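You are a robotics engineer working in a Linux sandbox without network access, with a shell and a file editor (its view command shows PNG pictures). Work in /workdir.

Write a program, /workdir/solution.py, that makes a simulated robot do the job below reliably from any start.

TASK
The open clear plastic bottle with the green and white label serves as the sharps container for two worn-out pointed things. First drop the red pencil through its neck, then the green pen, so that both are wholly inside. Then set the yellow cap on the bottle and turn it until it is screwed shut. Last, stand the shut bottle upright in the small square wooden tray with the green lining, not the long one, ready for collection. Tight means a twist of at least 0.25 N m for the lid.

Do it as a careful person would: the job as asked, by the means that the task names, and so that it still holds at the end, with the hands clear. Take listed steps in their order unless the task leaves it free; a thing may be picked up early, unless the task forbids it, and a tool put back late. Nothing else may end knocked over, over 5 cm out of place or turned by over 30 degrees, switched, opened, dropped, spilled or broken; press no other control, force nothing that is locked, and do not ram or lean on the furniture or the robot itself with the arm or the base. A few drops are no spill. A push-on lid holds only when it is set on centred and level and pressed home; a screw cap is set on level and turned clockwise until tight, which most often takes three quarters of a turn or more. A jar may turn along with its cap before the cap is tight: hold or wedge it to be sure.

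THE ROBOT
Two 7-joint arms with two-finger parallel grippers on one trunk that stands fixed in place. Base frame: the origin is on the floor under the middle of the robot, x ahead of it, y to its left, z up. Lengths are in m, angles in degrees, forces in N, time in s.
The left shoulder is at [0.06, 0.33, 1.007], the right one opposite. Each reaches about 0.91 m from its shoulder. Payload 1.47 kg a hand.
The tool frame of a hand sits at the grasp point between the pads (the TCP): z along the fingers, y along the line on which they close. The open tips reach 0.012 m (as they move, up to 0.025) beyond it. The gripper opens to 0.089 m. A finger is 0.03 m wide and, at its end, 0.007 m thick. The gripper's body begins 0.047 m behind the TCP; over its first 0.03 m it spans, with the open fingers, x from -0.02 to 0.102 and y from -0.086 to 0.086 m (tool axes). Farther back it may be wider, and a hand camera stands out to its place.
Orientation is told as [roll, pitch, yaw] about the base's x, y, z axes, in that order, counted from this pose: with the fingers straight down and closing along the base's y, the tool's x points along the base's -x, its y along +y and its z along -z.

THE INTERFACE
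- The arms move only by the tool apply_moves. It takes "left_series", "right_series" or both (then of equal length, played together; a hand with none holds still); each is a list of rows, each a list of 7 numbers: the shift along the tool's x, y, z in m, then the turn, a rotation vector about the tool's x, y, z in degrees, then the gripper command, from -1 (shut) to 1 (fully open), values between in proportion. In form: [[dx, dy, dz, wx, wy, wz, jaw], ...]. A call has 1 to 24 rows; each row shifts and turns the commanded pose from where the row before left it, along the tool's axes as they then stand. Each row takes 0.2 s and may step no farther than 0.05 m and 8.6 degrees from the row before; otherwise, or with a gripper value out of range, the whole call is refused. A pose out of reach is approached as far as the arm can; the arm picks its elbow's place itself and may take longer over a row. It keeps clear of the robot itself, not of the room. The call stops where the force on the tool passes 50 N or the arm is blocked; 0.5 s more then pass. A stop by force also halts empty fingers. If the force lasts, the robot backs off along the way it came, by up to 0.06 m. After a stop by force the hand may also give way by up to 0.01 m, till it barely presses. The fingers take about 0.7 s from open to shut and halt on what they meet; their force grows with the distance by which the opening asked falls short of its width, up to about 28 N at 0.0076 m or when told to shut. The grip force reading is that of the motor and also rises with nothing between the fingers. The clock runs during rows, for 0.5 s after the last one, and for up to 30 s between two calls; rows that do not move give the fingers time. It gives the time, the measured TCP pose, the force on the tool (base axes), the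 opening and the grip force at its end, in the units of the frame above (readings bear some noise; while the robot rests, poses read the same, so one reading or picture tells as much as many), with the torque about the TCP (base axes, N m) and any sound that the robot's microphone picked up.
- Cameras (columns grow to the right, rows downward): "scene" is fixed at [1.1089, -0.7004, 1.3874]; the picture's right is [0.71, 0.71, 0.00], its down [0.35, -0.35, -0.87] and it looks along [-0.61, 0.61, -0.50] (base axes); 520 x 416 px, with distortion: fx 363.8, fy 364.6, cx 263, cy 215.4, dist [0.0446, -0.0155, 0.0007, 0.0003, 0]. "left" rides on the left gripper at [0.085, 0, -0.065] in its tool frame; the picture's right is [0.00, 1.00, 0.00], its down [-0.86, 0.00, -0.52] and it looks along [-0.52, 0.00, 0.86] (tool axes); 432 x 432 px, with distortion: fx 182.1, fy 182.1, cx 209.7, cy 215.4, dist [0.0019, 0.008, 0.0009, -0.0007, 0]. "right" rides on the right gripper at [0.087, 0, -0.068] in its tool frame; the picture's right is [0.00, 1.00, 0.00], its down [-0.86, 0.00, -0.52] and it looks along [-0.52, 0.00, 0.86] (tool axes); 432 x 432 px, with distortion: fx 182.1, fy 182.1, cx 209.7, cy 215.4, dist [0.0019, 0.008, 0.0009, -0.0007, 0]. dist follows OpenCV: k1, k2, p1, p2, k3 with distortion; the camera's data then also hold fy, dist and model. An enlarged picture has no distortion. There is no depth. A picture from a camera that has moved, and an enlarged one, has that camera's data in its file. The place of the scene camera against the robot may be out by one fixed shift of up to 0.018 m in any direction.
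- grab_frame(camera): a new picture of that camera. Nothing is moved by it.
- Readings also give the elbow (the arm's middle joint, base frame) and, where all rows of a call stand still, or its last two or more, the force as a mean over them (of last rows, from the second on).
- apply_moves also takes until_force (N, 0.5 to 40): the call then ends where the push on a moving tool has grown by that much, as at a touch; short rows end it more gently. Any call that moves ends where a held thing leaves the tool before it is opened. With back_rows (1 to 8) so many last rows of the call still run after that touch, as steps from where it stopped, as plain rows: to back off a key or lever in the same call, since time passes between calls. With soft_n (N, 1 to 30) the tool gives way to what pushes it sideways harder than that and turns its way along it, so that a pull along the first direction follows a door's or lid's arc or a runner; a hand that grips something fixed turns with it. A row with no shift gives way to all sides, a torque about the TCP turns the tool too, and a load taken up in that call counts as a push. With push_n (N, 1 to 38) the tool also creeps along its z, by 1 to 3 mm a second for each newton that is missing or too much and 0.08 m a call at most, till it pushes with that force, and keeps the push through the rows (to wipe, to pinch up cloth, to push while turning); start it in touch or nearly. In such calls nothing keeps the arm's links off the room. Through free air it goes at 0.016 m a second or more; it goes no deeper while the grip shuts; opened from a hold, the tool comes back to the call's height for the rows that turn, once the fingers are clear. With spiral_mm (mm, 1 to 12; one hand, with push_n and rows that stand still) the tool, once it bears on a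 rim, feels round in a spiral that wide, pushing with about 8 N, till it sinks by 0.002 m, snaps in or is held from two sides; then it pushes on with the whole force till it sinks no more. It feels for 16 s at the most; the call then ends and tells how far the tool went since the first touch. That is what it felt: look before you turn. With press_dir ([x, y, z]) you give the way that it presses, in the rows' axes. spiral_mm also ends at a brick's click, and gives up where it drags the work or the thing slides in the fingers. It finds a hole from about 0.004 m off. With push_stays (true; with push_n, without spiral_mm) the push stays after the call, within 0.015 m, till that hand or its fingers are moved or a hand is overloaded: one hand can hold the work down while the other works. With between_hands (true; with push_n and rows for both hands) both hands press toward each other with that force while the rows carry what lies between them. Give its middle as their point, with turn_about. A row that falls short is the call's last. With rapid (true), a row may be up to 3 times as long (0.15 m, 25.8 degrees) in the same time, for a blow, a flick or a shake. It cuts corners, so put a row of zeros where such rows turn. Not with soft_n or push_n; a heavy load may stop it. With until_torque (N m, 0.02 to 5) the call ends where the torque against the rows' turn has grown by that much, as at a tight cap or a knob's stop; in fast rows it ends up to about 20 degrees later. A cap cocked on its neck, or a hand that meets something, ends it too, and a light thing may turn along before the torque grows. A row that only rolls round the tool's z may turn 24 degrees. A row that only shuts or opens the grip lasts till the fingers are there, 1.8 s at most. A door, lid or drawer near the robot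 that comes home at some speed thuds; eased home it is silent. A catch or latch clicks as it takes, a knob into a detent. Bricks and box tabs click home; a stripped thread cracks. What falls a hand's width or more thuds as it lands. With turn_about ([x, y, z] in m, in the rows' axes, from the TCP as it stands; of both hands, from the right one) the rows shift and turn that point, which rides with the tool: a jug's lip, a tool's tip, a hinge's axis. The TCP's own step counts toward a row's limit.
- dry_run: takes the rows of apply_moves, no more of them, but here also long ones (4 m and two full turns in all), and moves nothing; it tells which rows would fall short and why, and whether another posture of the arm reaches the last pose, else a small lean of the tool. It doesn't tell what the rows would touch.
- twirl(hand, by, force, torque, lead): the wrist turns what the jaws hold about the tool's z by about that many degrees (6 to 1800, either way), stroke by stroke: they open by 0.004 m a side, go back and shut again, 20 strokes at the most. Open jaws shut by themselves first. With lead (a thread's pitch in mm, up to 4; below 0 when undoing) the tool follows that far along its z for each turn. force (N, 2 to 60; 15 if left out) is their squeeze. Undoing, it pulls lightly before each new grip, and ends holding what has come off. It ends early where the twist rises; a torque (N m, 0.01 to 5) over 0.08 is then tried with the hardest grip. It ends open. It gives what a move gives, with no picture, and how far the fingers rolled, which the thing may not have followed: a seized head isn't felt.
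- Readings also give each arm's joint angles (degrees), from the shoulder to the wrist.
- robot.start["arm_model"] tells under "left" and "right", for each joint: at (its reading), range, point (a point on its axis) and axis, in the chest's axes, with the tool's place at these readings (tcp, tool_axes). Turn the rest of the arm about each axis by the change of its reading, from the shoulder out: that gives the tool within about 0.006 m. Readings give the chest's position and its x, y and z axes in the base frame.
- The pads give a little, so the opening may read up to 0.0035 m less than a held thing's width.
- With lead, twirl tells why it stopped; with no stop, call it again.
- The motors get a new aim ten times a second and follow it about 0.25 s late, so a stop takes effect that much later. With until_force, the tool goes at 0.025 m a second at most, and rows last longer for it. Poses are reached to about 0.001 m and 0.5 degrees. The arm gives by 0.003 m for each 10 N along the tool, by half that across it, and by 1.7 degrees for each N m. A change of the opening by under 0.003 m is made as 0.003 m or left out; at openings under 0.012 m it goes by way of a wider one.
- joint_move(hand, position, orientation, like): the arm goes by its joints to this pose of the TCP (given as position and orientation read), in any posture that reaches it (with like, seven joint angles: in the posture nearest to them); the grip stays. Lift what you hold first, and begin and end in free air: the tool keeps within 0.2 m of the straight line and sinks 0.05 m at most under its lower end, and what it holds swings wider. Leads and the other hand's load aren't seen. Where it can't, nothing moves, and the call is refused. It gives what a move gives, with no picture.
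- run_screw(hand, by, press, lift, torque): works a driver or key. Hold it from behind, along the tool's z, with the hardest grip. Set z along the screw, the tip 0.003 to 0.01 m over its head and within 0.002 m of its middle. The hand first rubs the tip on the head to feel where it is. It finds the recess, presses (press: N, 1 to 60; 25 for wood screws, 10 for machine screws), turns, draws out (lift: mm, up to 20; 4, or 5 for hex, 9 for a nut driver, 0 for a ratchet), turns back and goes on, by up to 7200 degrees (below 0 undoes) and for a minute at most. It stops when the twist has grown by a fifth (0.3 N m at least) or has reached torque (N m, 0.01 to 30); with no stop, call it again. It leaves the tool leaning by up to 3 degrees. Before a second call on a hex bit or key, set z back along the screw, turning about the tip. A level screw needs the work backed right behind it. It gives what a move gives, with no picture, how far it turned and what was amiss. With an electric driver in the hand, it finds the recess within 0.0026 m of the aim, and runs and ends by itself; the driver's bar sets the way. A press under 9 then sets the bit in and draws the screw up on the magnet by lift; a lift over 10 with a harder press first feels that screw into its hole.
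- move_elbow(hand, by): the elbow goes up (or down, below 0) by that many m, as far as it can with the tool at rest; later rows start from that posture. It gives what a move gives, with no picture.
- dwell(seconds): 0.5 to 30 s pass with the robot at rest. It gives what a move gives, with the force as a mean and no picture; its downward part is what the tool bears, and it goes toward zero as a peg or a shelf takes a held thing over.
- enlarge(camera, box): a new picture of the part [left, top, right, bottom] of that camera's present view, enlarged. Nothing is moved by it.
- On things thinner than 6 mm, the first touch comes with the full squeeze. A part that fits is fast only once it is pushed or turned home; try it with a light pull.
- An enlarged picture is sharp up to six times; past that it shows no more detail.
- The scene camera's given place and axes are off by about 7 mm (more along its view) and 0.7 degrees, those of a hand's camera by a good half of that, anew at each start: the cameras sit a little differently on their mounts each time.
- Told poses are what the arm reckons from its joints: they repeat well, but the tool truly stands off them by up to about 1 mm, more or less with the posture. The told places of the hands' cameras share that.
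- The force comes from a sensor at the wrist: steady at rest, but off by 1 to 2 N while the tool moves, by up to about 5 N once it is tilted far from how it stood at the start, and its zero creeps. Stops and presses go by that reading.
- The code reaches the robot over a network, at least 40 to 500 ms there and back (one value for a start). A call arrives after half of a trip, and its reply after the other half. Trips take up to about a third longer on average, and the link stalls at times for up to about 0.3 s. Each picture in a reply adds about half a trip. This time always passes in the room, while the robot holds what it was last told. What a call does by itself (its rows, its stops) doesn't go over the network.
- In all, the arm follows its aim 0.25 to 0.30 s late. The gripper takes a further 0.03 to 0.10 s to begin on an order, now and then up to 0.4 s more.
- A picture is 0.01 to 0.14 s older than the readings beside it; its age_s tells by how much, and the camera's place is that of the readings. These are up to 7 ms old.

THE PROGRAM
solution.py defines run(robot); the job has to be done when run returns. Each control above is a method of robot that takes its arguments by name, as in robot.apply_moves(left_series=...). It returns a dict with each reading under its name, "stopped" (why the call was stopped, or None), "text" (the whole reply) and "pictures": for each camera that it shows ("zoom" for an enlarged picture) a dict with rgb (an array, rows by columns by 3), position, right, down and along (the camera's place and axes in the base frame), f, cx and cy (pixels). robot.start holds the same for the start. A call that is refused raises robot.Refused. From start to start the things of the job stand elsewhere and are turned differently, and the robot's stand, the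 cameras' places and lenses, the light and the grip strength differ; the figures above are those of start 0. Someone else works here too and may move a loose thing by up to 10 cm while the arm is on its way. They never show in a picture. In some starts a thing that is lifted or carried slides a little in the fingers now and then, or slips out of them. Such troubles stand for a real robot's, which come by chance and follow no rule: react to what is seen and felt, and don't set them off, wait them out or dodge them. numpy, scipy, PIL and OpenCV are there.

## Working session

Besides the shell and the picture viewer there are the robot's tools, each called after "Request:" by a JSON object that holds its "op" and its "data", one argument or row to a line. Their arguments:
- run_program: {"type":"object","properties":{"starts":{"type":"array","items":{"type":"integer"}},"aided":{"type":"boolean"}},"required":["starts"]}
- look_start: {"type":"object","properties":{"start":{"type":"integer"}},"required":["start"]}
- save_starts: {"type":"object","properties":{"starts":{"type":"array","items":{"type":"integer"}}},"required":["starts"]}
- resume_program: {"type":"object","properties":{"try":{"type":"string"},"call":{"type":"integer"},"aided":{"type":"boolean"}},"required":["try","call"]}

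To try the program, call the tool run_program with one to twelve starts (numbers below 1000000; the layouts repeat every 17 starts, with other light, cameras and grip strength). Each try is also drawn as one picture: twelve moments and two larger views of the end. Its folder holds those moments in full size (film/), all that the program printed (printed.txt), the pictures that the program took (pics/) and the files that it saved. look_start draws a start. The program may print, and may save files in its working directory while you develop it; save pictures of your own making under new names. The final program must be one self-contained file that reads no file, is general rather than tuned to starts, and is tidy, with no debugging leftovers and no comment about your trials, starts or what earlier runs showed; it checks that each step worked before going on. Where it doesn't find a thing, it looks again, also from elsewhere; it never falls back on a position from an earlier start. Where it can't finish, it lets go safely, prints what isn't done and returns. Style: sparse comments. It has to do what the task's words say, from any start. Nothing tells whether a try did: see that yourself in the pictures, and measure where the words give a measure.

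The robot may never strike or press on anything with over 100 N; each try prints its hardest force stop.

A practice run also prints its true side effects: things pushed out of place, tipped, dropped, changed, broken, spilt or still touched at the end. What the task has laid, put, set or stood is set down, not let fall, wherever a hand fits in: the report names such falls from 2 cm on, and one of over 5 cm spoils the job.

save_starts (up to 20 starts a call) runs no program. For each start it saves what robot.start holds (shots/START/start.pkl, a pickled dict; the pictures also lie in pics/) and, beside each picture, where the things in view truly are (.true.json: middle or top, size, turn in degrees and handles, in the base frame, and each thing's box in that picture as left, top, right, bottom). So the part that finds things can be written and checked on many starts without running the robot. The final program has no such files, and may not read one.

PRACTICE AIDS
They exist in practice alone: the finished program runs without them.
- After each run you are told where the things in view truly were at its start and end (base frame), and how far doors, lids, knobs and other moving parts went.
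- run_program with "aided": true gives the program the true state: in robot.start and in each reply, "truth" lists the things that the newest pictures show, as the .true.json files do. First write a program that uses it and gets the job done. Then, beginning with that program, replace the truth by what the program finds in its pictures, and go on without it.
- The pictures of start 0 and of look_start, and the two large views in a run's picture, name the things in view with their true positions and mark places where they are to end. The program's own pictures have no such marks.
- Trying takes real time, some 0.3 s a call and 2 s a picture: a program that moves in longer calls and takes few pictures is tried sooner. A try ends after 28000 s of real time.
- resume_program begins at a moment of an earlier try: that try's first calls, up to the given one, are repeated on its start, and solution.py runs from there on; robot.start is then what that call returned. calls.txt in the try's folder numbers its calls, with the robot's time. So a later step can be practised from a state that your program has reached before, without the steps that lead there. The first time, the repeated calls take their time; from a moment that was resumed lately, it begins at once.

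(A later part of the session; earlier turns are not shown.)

View /workdir/pics/m.png

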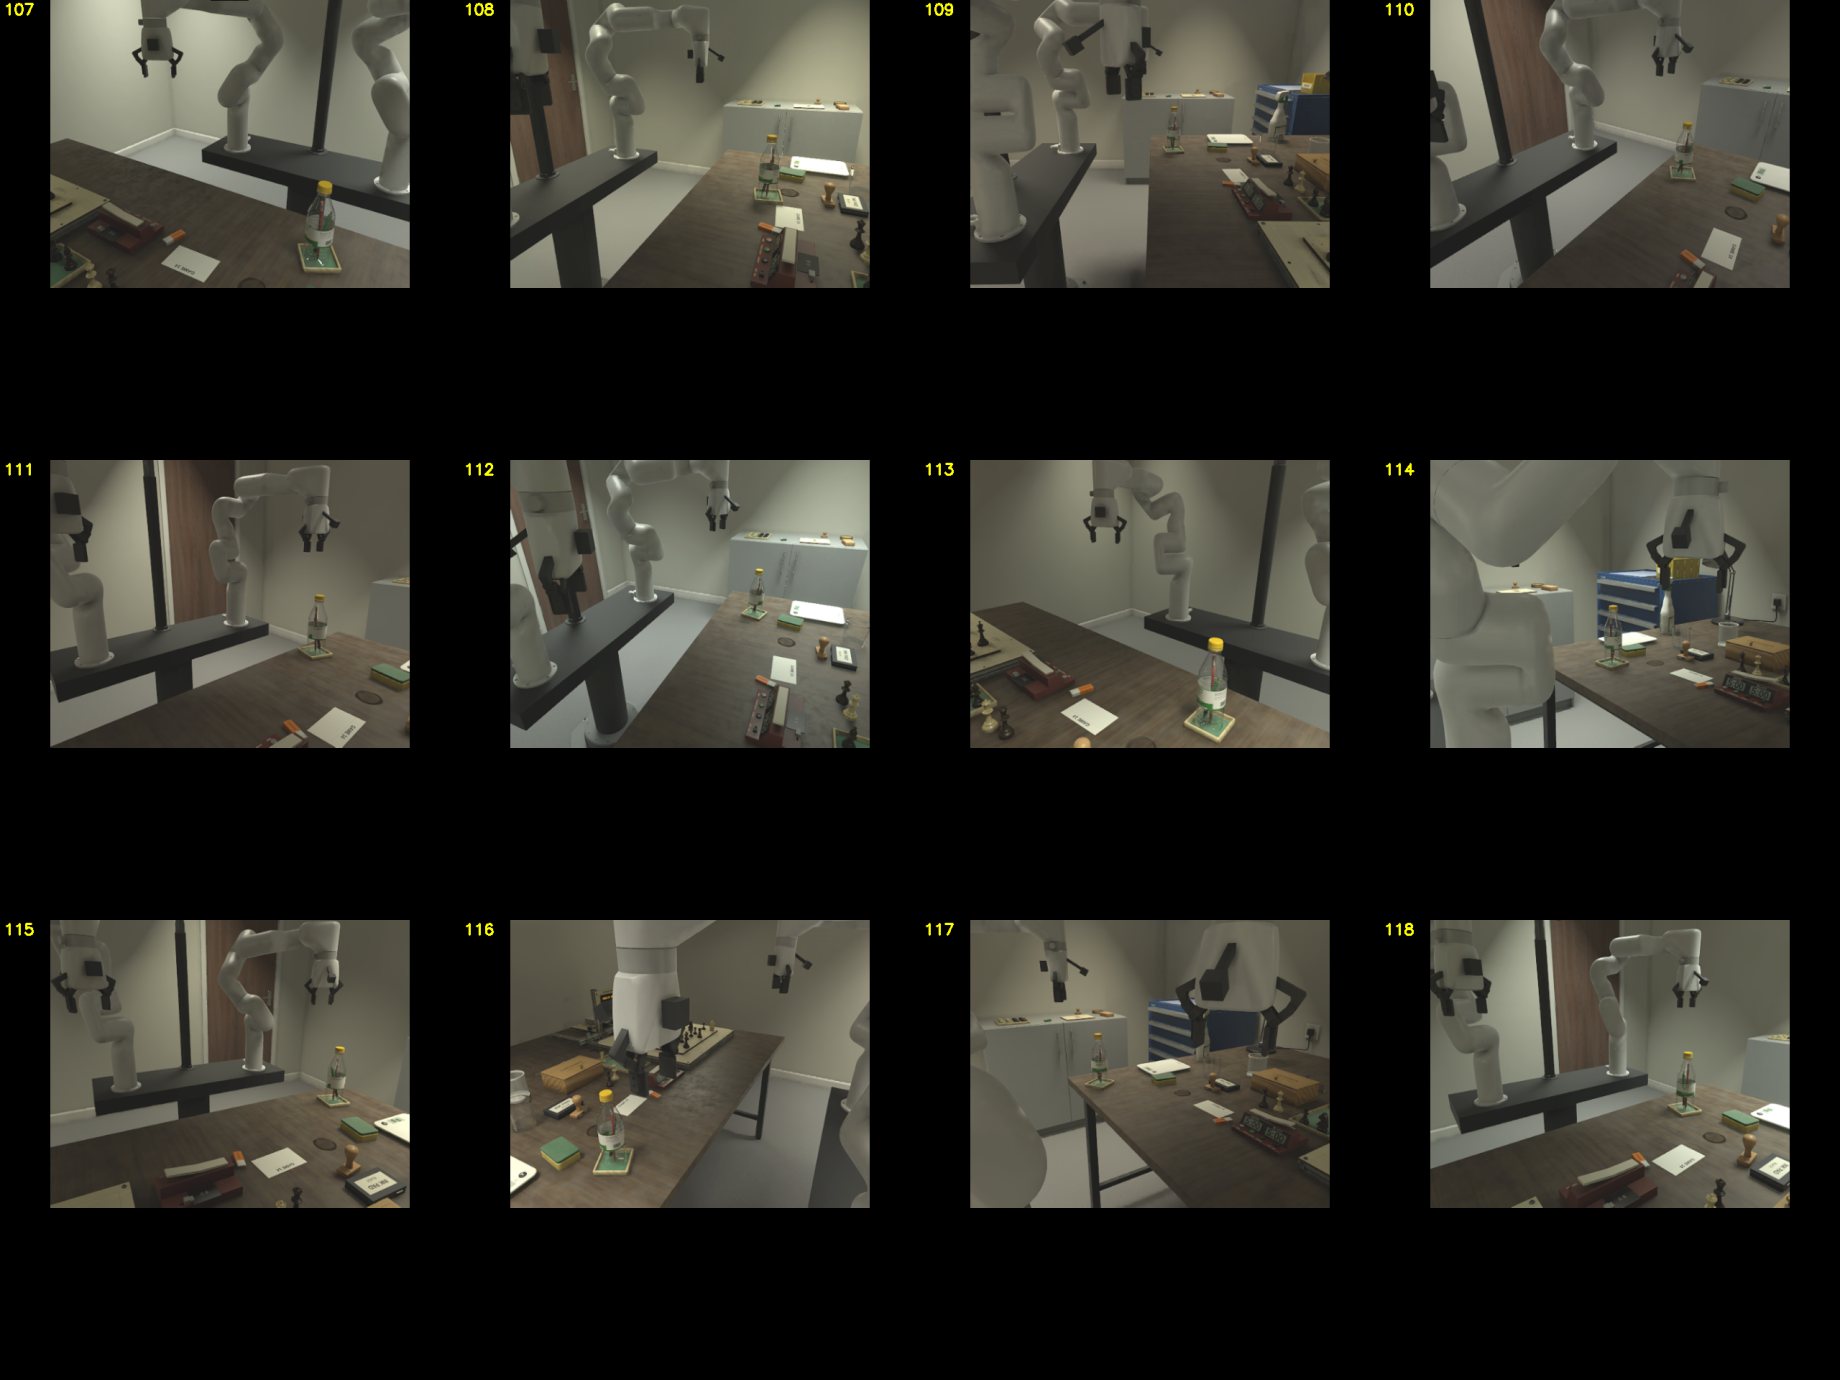

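View /workdir/runs/040_start108/film.png

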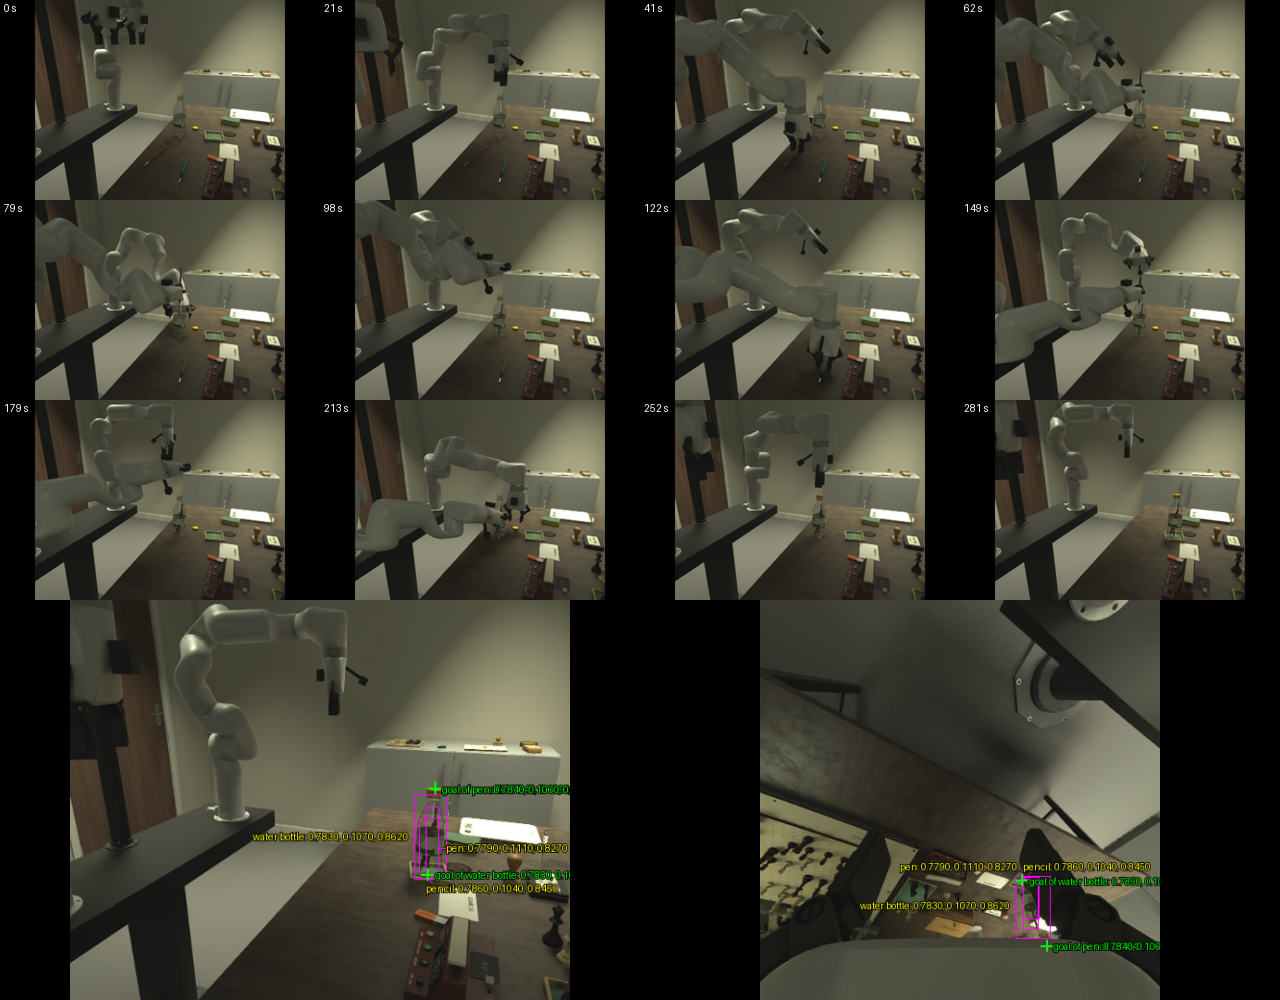

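Request:
{"op": "run_program", "data": {
  "starts": [119,120,121,122,123,124,125,126,127,128,129,130]
}}

```text
start 119: the program ran to its end; ended at 369 s after 183 calls; force stops 0; side effects: none; picture: runs/041_start119/film.png
truly, at the start (base frame, m): pencil middle [0.446, -0.298, 0.754], turned 65.0 degrees; water bottle middle [0.489, 0.134, 0.856], turned 25.0 degrees; pen middle [0.603, -0.491, 0.755], turned 164.0 degrees; weighing tray top [0.626, 0.301, 0.755], turned -93.0 degrees
truly, at the end (base frame, m): pencil middle [0.624, 0.304, 0.845], turned -76.0 degrees; water bottle middle [0.626, 0.298, 0.861], turned 26.0 degrees; pen middle [0.628, 0.293, 0.827], turned 180.0 degrees; weighing tray top [0.626, 0.301, 0.755], turned -93.0 degrees; lid middle [0.626, 0.298, 0.965], turned 9.0 degrees; weighing tray middle [0.626, 0.301, 0.758], turned -93.0 degrees
truly, parts that move: clock rocker turns from -6 (shut) to 6 (open) degrees: -6 at the start, -6 to -6 on the way, -6 at the end; clock minutes button slides from 0 (shut) to 3 (open) mm: -0 at the start, -0 to -0 on the way, -0 at the end; clock power switch slides from 0 (shut) to 14 (open) mm: 14 at the start, 14 to 14 on the way, 14 at the end; clock start button slides from 0 (shut) to 3 (open) mm: -0 at the start, -0 to -0 on the way, -0 at the end; clock reset button slides from 0 (shut) to 3 (open) mm: -0 at the start, -0 to -0 on the way, -0 at the end; battery lid catch slides from 0 (shut) to 9 (open) mm: 0 at the start, 0 to 0 on the way, 0 at the end; battery lid turns from 0 (shut) to 88 (open) degrees: -0 at the start, -0 to -0 on the way, -0 at the end; kitchen scale tare button slides from 0 (shut) to 2 (open) mm: -0 at the start, -0 to -0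 on the way, -0 at the end
The cap is tight at 0.39 N m.

start 120: the program ran to its end; ended at 327 s after 190 calls; force stops 0; side effects: none; picture: runs/041_start120/film.png
truly, at the start (base frame, m): pencil middle [0.637, 0.022, 0.754], turned -85.0 degrees; water bottle middle [0.522, -0.064, 0.856], turned 29.0 degrees; pen middle [0.456, -0.443, 0.755], turned 57.0 degrees; weighing tray top [0.476, 0.345, 0.755], turned 178.0 degrees
truly, at the end (base frame, m): pencil middle [0.473, 0.342, 0.845], turned 18.0 degrees; water bottle middle [0.476, 0.345, 0.861], turned 29.0 degrees; pen middle [0.467, 0.353, 0.829], turned -75.0 degrees; weighing tray top [0.476, 0.345, 0.755], turned 178.0 degrees; lid middle [0.476, 0.345, 0.965], turned 10.0 degrees; weighing tray middle [0.476, 0.345, 0.758], turned 178.0 degrees
truly, parts that move: clock rocker turns from -6 (shut) to 6 (open) degrees: -6 at the start, -6 to -6 on the way, -6 at the end; clock minutes button slides from 0 (shut) to 3 (open) mm: -0 at the start, -0 to -0 on the way, -0 at the end; clock start button slides from 0 (shut) to 3 (open) mm: -0 at the start, -0 to -0 on the way, -0 at the end; clock reset button slides from 0 (shut) to 3 (open) mm: -0 at the start, -0 to -0 on the way, -0 at the end; clock power switch slides from 0 (shut) to 14 (open) mm: 14 at the start, 14 to 14 on the way, 14 at the end; battery lid turns from 0 (shut) to 88 (open) degrees: -0 at the start, -0 to -0 on the way, -0 at the end; ink pad lid turns from 0 (shut) to 130 (open) degrees: -0 at the start, -0 to -0 on the way, -0 at the end; battery lid catch slides from 0 (shut) to 9 (open) mm: 0 at the start, 0 to 0 on the way, 0 at the end
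Could not drop the pencil in: the fingers met something on their way to the pencil.
The cap is tight at 0.37 N m.

start 121: the program ran to its end; ended at 384 s after 225 calls; force stops 0; side effects: none; picture: runs/041_start121/film.png
truly, at the start (base frame, m): pencil middle [0.618, 0.032, 0.754], turned -151.0 degrees; water bottle middle [0.636, -0.135, 0.856], turned -13.0 degrees; pen middle [0.615, -0.325, 0.755], turned 104.0 degrees; weighing tray top [0.586, 0.314, 0.755], turned 156.0 degrees
truly, at the end (base frame, m): pencil middle [0.585, 0.318, 0.845], turned -60.0 degrees; water bottle middle [0.586, 0.312, 0.861], turned -12.0 degrees; pen middle [0.588, 0.308, 0.826], turned 11.0 degrees; weighing tray top [0.586, 0.314, 0.755], turned 156.0 degrees; lid middle [0.586, 0.312, 0.965], turned 8.0 degrees; weighing tray middle [0.586, 0.314, 0.758], turned 156.0 degrees
truly, parts that move: clock rocker turns from -6 (shut) to 6 (open) degrees: -6 at the start, -6 to -6 on the way, -6 at the end; clock minutes button slides from 0 (shut) to 3 (open) mm: -0 at the start, -0 to -0 on the way, -0 at the end; clock start button slides from 0 (shut) to 3 (open) mm: -0 at the start, -0 to -0 on the way, -0 at the end; clock power switch slides from 0 (shut) to 14 (open) mm: 14 at the start, 14 to 14 on the way, 14 at the end; battery lid turns from 0 (shut) to 88 (open) degrees: -0 at the start, -0 to -0 on the way, -0 at the end; battery lid catch slides from 0 (shut) to 9 (open) mm: 0 at the start, 0 to 0 on the way, 0 at the end; ink pad lid turns from 0 (shut) to 130 (open) degrees: -0 at the start, -0 to -0 on the way, -0 at the end; kitchen scale tare button slides from 0 (shut) to 2 (open) mm: -0 at the start, -0 to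 -0 on the way, -0 at the end
Could not drop the pen in: the pen was no longer where it had been seen.
The cap is tight at 0.41 N m.

start 122: the program ran to its end; ended at 330 s after 185 calls; force stops 0; side effects: none; picture: runs/041_start122/film.png
truly, at the start (base frame, m): pencil middle [0.453, -0.109, 0.754], turned 94.0 degrees; water bottle middle [0.671, 0.021, 0.856], turned -32.0 degrees; pen middle [0.511, -0.358, 0.755], turned 167.0 degrees; weighing tray top [0.622, 0.256, 0.755], turned 2.0 degrees
truly, at the end (base frame, m): pencil middle [0.627, 0.251, 0.845], turned -179.0 degrees; water bottle middle [0.623, 0.256, 0.861], turned -31.0 degrees; pen middle [0.619, 0.256, 0.827], turned 26.0 degrees; weighing tray top [0.622, 0.256, 0.755], turned 2.0 degrees; lid middle [0.623, 0.256, 0.965], turned 11.0 degrees
truly, parts that move: clock rocker turns from -6 (shut) to 6 (open) degrees: -6 at the start, -6 to -6 on the way, -6 at the end; clock minutes button slides from 0 (shut) to 3 (open) mm: -0 at the start, -0 to -0 on the way, -0 at the end; clock start button slides from 0 (shut) to 3 (open) mm: -0 at the start, -0 to -0 on the way, -0 at the end; clock reset button slides from 0 (shut) to 3 (open) mm: -0 at the start, -0 to -0 on the way, -0 at the end; clock power switch slides from 0 (shut) to 14 (open) mm: 14 at the start, 14 to 14 on the way, 14 at the end; kitchen scale tare button slides from 0 (shut) to 2 (open) mm: -0 at the start, -0 to -0 on the way, -0 at the end; ink pad lid turns from 0 (shut) to 130 (open) degrees: -0 at the start, -0 to -0 on the way, -0 at the end; battery lid turns from 0 (shut) to 88 (open) degrees: -0 at the start, -0 to -0 on the way, -0 at the end
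The cap is tight at 0.40 N m.

start 123: the program ran to its end; ended at 368 s after 216 calls; force stops 0; side effects: none; picture: runs/041_start123/film.png
truly, at the start (base frame, m): pencil middle [0.636, -0.103, 0.754], turned 36.0 degrees; water bottle middle [0.536, 0.136, 0.856], turned 36.0 degrees; pen middle [0.523, -0.178, 0.755], turned 100.0 degrees; weighing tray top [0.521, 0.304, 0.755], turned 10.0 degrees
truly, at the end (base frame, m): pencil middle [0.52, 0.302, 0.845], turned 46.0 degrees; water bottle middle [0.524, 0.304, 0.861], turned 35.0 degrees; pen middle [0.531, 0.304, 0.827], turned -101.0 degrees; weighing tray top [0.521, 0.304, 0.755], turned 10.0 degrees; lid middle [0.524, 0.304, 0.965], turned 5.0 degrees; weighing tray middle [0.521, 0.304, 0.758], turned 10.0 degrees
truly, parts that move: clock rocker turns from -6 (shut) to 6 (open) degrees: -6 at the start, -6 to -6 on the way, -6 at the end; clock start button slides from 0 (shut) to 3 (open) mm: -0 at the start, -0 to -0 on the way, -0 at the end; clock minutes button slides from 0 (shut) to 3 (open) mm: -0 at the start, -0 to -0 on the way, -0 at the end; clock reset button slides from 0 (shut) to 3 (open) mm: -0 at the start, -0 to -0 on the way, -0 at the end; clock power switch slides from 0 (shut) to 14 (open) mm: 14 at the start, 14 to 14 on the way, 14 at the end; battery lid turns from 0 (shut) to 88 (open) degrees: -0 at the start, -0 to -0 on the way, -0 at the end; ink pad lid turns from 0 (shut) to 130 (open) degrees: -0 at the start, -0 to -0 on the way, -0 at the end
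Could not drop the pencil in: the pencil is not in the fingers.
The cap is tight at 0.41 N m.

start 124: the program ran to its end; ended at 455 s after 254 calls; force stops 0; side effects: none; picture: runs/041_start124/film.png
truly, at the start (base frame, m): pencil middle [0.564, -0.176, 0.754], turned 108.0 degrees; water bottle middle [0.636, -0.034, 0.856], turned 36.0 degrees; pen middle [0.595, -0.5, 0.755], turned -135.0 degrees; weighing tray top [0.583, 0.226, 0.755], turned 31.0 degrees
truly, at the end (base frame, m): pencil middle [0.58, 0.226, 0.845], turned 12.0 degrees; water bottle middle [0.584, 0.226, 0.861], turned 36.0 degrees; pen middle [0.589, 0.222, 0.827], turned -127.0 degrees; weighing tray top [0.583, 0.226, 0.755], turned 31.0 degrees; lid middle [0.584, 0.226, 0.965], turned 7.0 degrees
truly, parts that move: clock rocker turns from -6 (shut) to 6 (open) degrees: -6 at the start, -6 to -6 on the way, -6 at the end; clock minutes button slides from 0 (shut) to 3 (open) mm: -0 at the start, -0 to -0 on the way, -0 at the end; clock start button slides from 0 (shut) to 3 (open) mm: -0 at the start, -0 to -0 on the way, -0 at the end; clock reset button slides from 0 (shut) to 3 (open) mm: -0 at the start, -0 to -0 on the way, -0 at the end; clock power switch slides from 0 (shut) to 14 (open) mm: 14 at the start, 14 to 14 on the way, 14 at the end; battery lid turns from 0 (shut) to 88 (open) degrees: -0 at the start, -0 to -0 on the way, -0 at the end; battery lid catch slides from 0 (shut) to 9 (open) mm: 0 at the start, 0 to 0 on the way, 0 at the end; ink pad lid turns from 0 (shut) to 130 (open) degrees: -0 at the start, -0 to -0 on the way, -0 at the end
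Could not drop the pencil in: the pencil was no longer where it had been seen.
Could not drop the pencil in: the pencil is not in the fingers.
The cap is tight at 0.42 N m.

start 125: the program ran to its end; ended at 349 s after 180 calls; force stops 0; side effects: none; picture: runs/041_start125/film.png
truly, at the start (base frame, m): pencil middle [0.586, -0.14, 0.754], turned 79.0 degrees; water bottle middle [0.624, 0.058, 0.856], turned -41.0 degrees; pen middle [0.712, -0.195, 0.755], turned -86.0 degrees; weighing tray top [0.785, 0.108, 0.755], turned -79.0 degrees
truly, at the end (base frame, m): pencil middle [0.792, 0.108, 0.845], turned -148.0 degrees; water bottle middle [0.786, 0.108, 0.862], turned -42.0 degrees; pen middle [0.782, 0.103, 0.826], turned 114.0 degrees; weighing tray top [0.785, 0.108, 0.755], turned -79.0 degrees
truly, parts that move: clock minutes button slides from 0 (shut) to 3 (open) mm: -0 at the start, -0 to -0 on the way, -0 at the end; clock start button slides from 0 (shut) to 3 (open) mm: -0 at the start, -0 to -0 on the way, -0 at the end; clock rocker turns from -6 (shut) to 6 (open) degrees: -6 at the start, -6 to -6 on the way, -6 at the end; clock reset button slides from 0 (shut) to 3 (open) mm: -0 at the start, -0 to -0 on the way, -0 at the end; clock power switch slides from 0 (shut) to 14 (open) mm: 14 at the start, 14 to 14 on the way, 14 at the end; battery lid turns from 0 (shut) to 88 (open) degrees: -0 at the start, -0 to -0 on the way, -0 at the end; battery lid catch slides from 0 (shut) to 9 (open) mm: 0 at the start, 0 to 0 on the way, 0 at the end; ink pad lid turns from 0 (shut) to 130 (open) degrees: -0 at the start, -0 to -0 on the way, -0 at the end
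Could not drop the pencil in: stopped in row 6 (right hand): the held thing left the tool.
The cap is tight at 0.38 N m.

start 126: the program ran to its end; ended at 433 s after 218 calls; force stops 0; side effects: none; picture: runs/041_start126/film.png
truly, at the start (base frame, m): pencil middle [0.65, -0.119, 0.754], turned 100.0 degrees; water bottle middle [0.524, 0.022, 0.856], turned -62.0 degrees; pen middle [0.573, -0.432, 0.755], turned -51.0 degrees; weighing tray top [0.581, 0.299, 0.755], turned 8.0 degrees
truly, at the end (base frame, m): pencil middle [0.576, 0.303, 0.845], turned -85.0 degrees; water bottle middle [0.579, 0.298, 0.861], turned -63.0 degrees; pen middle [0.57, 0.292, 0.828], turned -13.0 degrees; weighing tray top [0.581, 0.299, 0.755], turned 8.0 degrees; lid middle [0.579, 0.298, 0.965], turned 7.0 degrees; weighing tray middle [0.581, 0.299, 0.758], turned 8.0 degrees
truly, parts that move: clock rocker turns from -6 (shut) to 6 (open) degrees: -6 at the start, -6 to -6 on the way, -6 at the end; clock start button slides from 0 (shut) to 3 (open) mm: -0 at the start, -0 to -0 on the way, -0 at the end; clock minutes button slides from 0 (shut) to 3 (open) mm: -0 at the start, -0 to -0 on the way, -0 at the end; clock reset button slides from 0 (shut) to 3 (open) mm: -0 at the start, -0 to -0 on the way, -0 at the end; battery lid turns from 0 (shut) to 88 (open) degrees: -0 at the start, -0 to -0 on the way, -0 at the end; battery lid catch slides from 0 (shut) to 9 (open) mm: 0 at the start, 0 to 0 on the way, 0 at the end; clock power switch slides from 0 (shut) to 14 (open) mm: 14 at the start, 14 to 14 on the way, 14 at the end; ink pad lid turns from 0 (shut) to 130 (open) degrees: -0 at the start, -0 to -0 on the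 way, -0 at the end
Could not drop the pen in: the pen is not in the fingers.
Could not drop the pen in: stopped in row 7 (right hand): the held thing left the tool.
The cap is tight at 0.41 N m.

start 127: the program ran to its end; ended at 377 s after 190 calls; force stops 0; side effects: none; picture: runs/041_start127/film.png
truly, at the start (base frame, m): pencil middle [0.534, -0.012, 0.754], turned 57.0 degrees; water bottle middle [0.68, -0.008, 0.856], turned -171.0 degrees; pen middle [0.581, -0.126, 0.755], turned -173.0 degrees; weighing tray top [0.572, 0.337, 0.755], turned 30.0 degrees
truly, at the end (base frame, m): pencil middle [0.568, 0.34, 0.845], turned -5.0 degrees; water bottle middle [0.571, 0.337, 0.861], turned -174.0 degrees; pen middle [0.558, 0.339, 0.829], turned -36.0 degrees; weighing tray top [0.572, 0.337, 0.755], turned 30.0 degrees; lid middle [0.571, 0.337, 0.965], turned 7.0 degrees; weighing tray middle [0.572, 0.337, 0.758], turned 30.0 degrees
truly, parts that move: clock rocker turns from -6 (shut) to 6 (open) degrees: -6 at the start, -6 to -6 on the way, -6 at the end; clock start button slides from 0 (shut) to 3 (open) mm: -0 at the start, -0 to -0 on the way, -0 at the end; clock reset button slides from 0 (shut) to 3 (open) mm: -0 at the start, -0 to -0 on the way, -0 at the end; clock power switch slides from 0 (shut) to 14 (open) mm: 14 at the start, 14 to 14 on the way, 14 at the end; clock minutes button slides from 0 (shut) to 3 (open) mm: -0 at the start, -0 to -0 on the way, -0 at the end; battery lid turns from 0 (shut) to 88 (open) degrees: -0 at the start, -0 to -0 on the way, -0 at the end; battery lid catch slides from 0 (shut) to 9 (open) mm: 0 at the start, 0 to 0 on the way, 0 at the end; ink pad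 lid turns from 0 (shut) to 130 (open) degrees: -0 at the start, -0 to -0 on the way, -0 at the end
The cap is tight at 0.40 N m.

start 128: the program ran to its end; ended at 316 s after 181 calls; force stops 0; side effects: none; picture: runs/041_start128/film.png
truly, at the start (base frame, m): pencil middle [0.549, -0.186, 0.754], turned -129.0 degrees; water bottle middle [0.575, 0.104, 0.856], turned 174.0 degrees; pen middle [0.53, -0.091, 0.755], turned -178.0 degrees; weighing tray top [0.546, 0.302, 0.755], turned -109.0 degrees
truly, at the end (base frame, m): pencil middle [0.55, 0.296, 0.845], turned 46.0 degrees; water bottle middle [0.548, 0.301, 0.861], turned 174.0 degrees; pen middle [0.543, 0.301, 0.826], turned 62.0 degrees; weighing tray top [0.546, 0.302, 0.755], turned -109.0 degrees; lid middle [0.548, 0.301, 0.965], turned 10.0 degrees; weighing tray middle [0.546, 0.302, 0.758], turned -109.0 degrees
truly, parts that move: clock rocker turns from -6 (shut) to 6 (open) degrees: -6 at the start, -6 to -6 on the way, -6 at the end; clock start button slides from 0 (shut) to 3 (open) mm: -0 at the start, -0 to -0 on the way, -0 at the end; clock minutes button slides from 0 (shut) to 3 (open) mm: -0 at the start, -0 to -0 on the way, -0 at the end; clock reset button slides from 0 (shut) to 3 (open) mm: -0 at the start, -0 to -0 on the way, -0 at the end; clock power switch slides from 0 (shut) to 14 (open) mm: 14 at the start, 14 to 14 on the way, 14 at the end; battery lid turns from 0 (shut) to 88 (open) degrees: -0 at the start, -0 to -0 on the way, -0 at the end; battery lid catch slides from 0 (shut) to 9 (open) mm: 0 at the start, 0 to 0 on the way, 0 at the end; ink pad lid turns from 0 (shut) to 130 (open) degrees: -0 at the start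, -0 to -0 on the way, -0 at the end
The cap is tight at 0.37 N m.

start 129: the program ran to its end; ended at 390 s after 217 calls; force stops 0; side effects: none; picture: runs/041_start129/film.png
truly, at the start (base frame, m): pencil middle [0.668, -0.166, 0.754], turned 86.0 degrees; water bottle middle [0.551, -0.07, 0.856], turned 99.0 degrees; pen middle [0.524, -0.321, 0.755], turned -17.0 degrees; weighing tray top [0.64, 0.351, 0.755], turned 76.0 degrees
truly, at the end (base frame, m): pencil middle [0.638, 0.355, 0.845], turned -68.0 degrees; water bottle middle [0.639, 0.35, 0.861], turned 100.0 degrees; pen middle [0.64, 0.345, 0.825], turned 171.0 degrees; weighing tray top [0.64, 0.351, 0.755], turned 76.0 degrees; lid middle [0.639, 0.35, 0.965], turned 9.0 degrees; weighing tray middle [0.64, 0.351, 0.758], turned 76.0 degrees
truly, parts that move: clock rocker turns from -6 (shut) to 6 (open) degrees: -6 at the start, -6 to -6 on the way, -6 at the end; clock minutes button slides from 0 (shut) to 3 (open) mm: -0 at the start, -0 to -0 on the way, -0 at the end; clock start button slides from 0 (shut) to 3 (open) mm: -0 at the start, -0 to -0 on the way, -0 at the end; clock reset button slides from 0 (shut) to 3 (open) mm: -0 at the start, -0 to -0 on the way, -0 at the end; battery lid turns from 0 (shut) to 88 (open) degrees: -0 at the start, -0 to -0 on the way, -0 at the end; battery lid catch slides from 0 (shut) to 9 (open) mm: 0 at the start, 0 to 0 on the way, 0 at the end; clock power switch slides from 0 (shut) to 14 (open) mm: 14 at the start, 14 to 14 on the way, 14 at the end; ink pad lid turns from 0 (shut) to 130 (open) degrees: -0 at the start, -0 to -0 on the way, -0 at the end
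Could not drop the pencil in: the pencil is not in the fingers.
The cap is tight at 0.40 N m.

start 130: the program ran to its end; ended at 455 s after 269 calls; force stops 0; side effects: none; picture: runs/041_start130/film.png
truly, at the start (base frame, m): pencil middle [0.634, -0.031, 0.754], turned 91.0 degrees; water bottle middle [0.563, -0.049, 0.856], turned 59.0 degrees; pen middle [0.658, -0.509, 0.755], turned 14.0 degrees; weighing tray top [0.639, 0.199, 0.755], turned 94.0 degrees
truly, at the end (base frame, m): pencil middle [0.64, 0.206, 0.845], turned -72.0 degrees; water bottle middle [0.641, 0.2, 0.861], turned 59.0 degrees; pen middle [0.633, 0.191, 0.829], turned 11.0 degrees; weighing tray top [0.639, 0.199, 0.755], turned 94.0 degrees; lid middle [0.641, 0.2, 0.965], turned 10.0 degrees
truly, parts that move: clock rocker turns from -6 (shut) to 6 (open) degrees: -6 at the start, -6 to -6 on the way, -6 at the end; clock minutes button slides from 0 (shut) to 3 (open) mm: -0 at the start, -0 to -0 on the way, -0 at the end; clock start button slides from 0 (shut) to 3 (open) mm: -0 at the start, -0 to -0 on the way, -0 at the end; clock reset button slides from 0 (shut) to 3 (open) mm: -0 at the start, -0 to -0 on the way, -0 at the end; battery lid turns from 0 (shut) to 88 (open) degrees: -0 at the start, -0 to -0 on the way, -0 at the end; battery lid catch slides from 0 (shut) to 9 (open) mm: 0 at the start, 0 to 0 on the way, 0 at the end; ink pad lid turns from 0 (shut) to 130 (open) degrees: -0 at the start, -0 to -0 on the way, -0 at the end; clock power switch slides from 0 (shut) to 14 (open) mm: 14 at the start, 14 to 14 on the way, 14 at the end
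Could not drop the pencil in: the pencil is not in the fingers.
Could not drop the pencil in: the pencil is not in the fingers.
Could not drop the pen in: the pen is not in the fingers.
The cap is tight at 0.38 N m.
```

```bash
cd /workdir && python3 - <<'E'
import sys,glob,cv2,numpy as np
ims=[]
for s in range(119,131):
    im=cv2.imread(sorted(glob.glob(f'runs/041_start{s}/film/*.png'))[-1])[:,70:570].copy(); cv2.putText(im,str(s),(5,20),0,0.7,(0,255,255),2); ims.append((255*(im/255.)**0.8).astype(np.uint8))
cv2.imwrite('pics/m.png',np.vstack([np.hstack(ims[i:i+4]) for i in (0,4,8)]))
E
cmp solution.py dev/final_v8.py && echo same; grep -n "#" solution.py; grep -n "open(\|pickle\|truth\|import" solution.py; cat runs/04[01]_start*/printed.txt | sed 's/[0-9]\.[0-9]* N m/X/; s/row [0-9]*/row/' | sort | uniq -c; grep -l "not in the fingers\|left the tool" runs/04[01]_start*/printed.txt | wc -l; head -48 runs/041_start120/calls.txt | tail -22
```

```text
same
24:# The ring is the yellow collar on the bottle's neck.
33:# A stick is the pencil or the pen. Distances run from its tip; band is the coloured part of its barrel.
147:        # The last parameter takes up blur and rounded corners, which swell the outline evenly.
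208:    # The cap, once on, hides the sides of the arc.
395:            # The pale gripper body at the picture's foot serves as the white reference.
619:    # Getting about
689:    # Finding things
777:    # Holding and carrying the bottle
815:        # A bottle that has slid in the fingers touches down early, but so does one that meets the tray's rim.
870:    # The pencil and the pen
881:        # A hand that has to lean keeps its fingertips on the stick and their corners off the table.
969:                # Where the finger hides part of the band, the stick may seem higher than it can be.
1030:        # The blow of the falling stick can topple the light bottle.
1061:    # The cap
1150:                # A twist that grows no more means that the bottle turns along.
1167:        # Neck and cap are measured at the same yaw, so that what is amiss with the camera cancels out.
1178:    # The tray
1204:            # After a trouble the looks are taken from somewhat other places.
2:from collections import namedtuple
3:from contextlib import suppress
5:import cv2
6:import numpy as np
7:from scipy import ndimage
8:from scipy.optimize import least_squares
9:from scipy.spatial.transform import Rotation
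      2 Could not drop the pen in: stopped in row (right hand): the held thing left the tool.
      2 Could not drop the pen in: the pen is not in the fingers.
      2 Could not drop the pen in: the pen was no longer where it had been seen.
      1 Could not drop the pencil in: stopped in row (right hand): the held thing left the tool.
      1 Could not drop the pencil in: the fingers met something on their way to the pencil.
      9 Could not drop the pencil in: the pencil is not in the fingers.
      1 Could not drop the pencil in: the pencil was no longer where it had been seen.
     24 The cap is tight at X.
10
27 39.5 s apply_moves
28 41.0 s apply_moves
29 41.8 s apply_moves
30 44.0 s apply_moves
31 45.2 s apply_moves
32 49.8 s apply_moves
33 54.4 s apply_moves
34 59.2 s apply_moves
35 60.5 s apply_moves
36 60.6 s enlarge
37 60.7 s enlarge
38 60.8 s enlarge
39 60.9 s enlarge
40 62.7 s apply_moves
41 62.8 s enlarge
42 62.9 s enlarge
43 63.0 s enlarge
44 63.1 s enlarge
45 66.2 s apply_moves
46 66.2 s enlarge
47 66.3 s enlarge
48 66.4 s enlarge
```

View /workdir/pics/m.png

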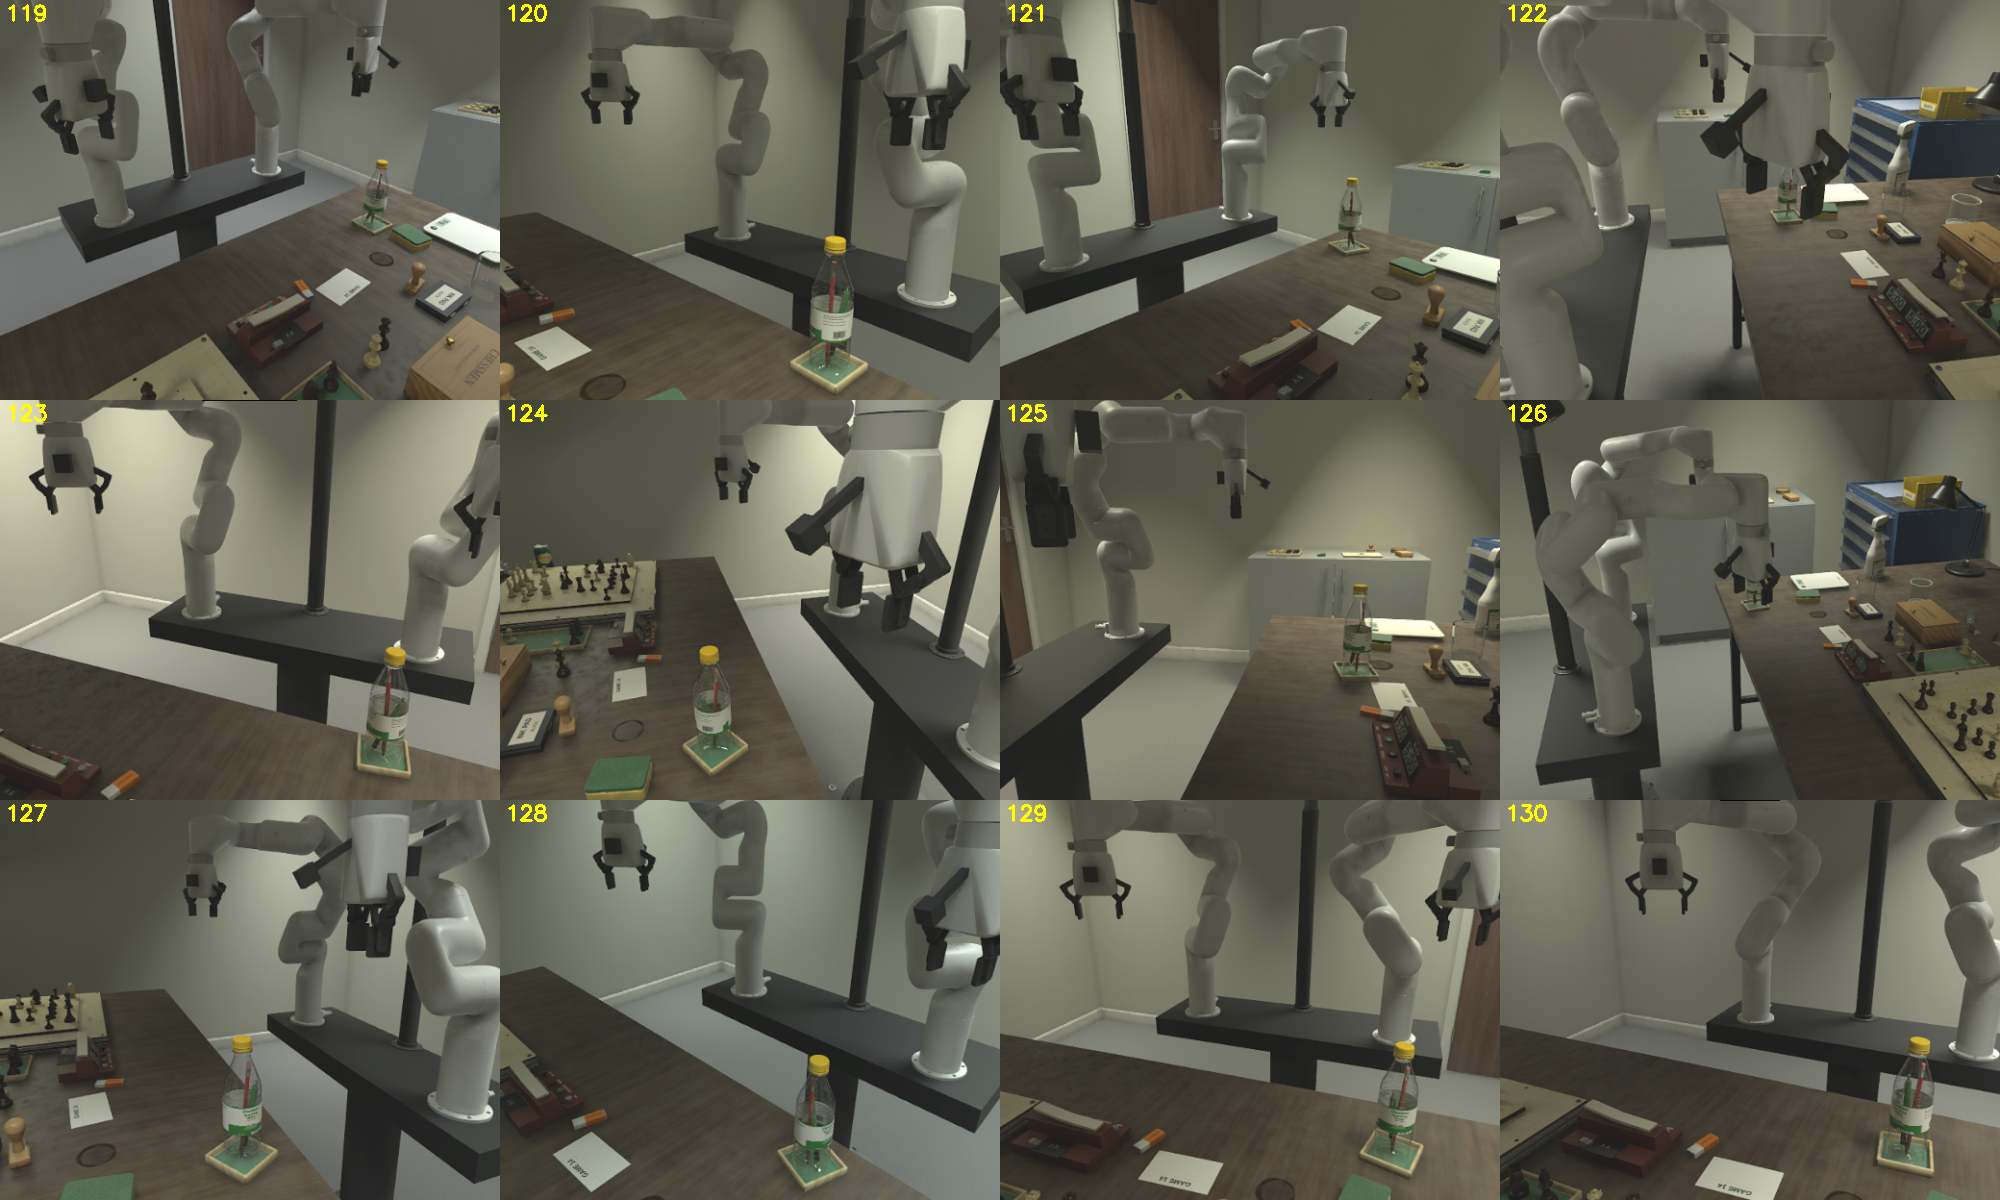

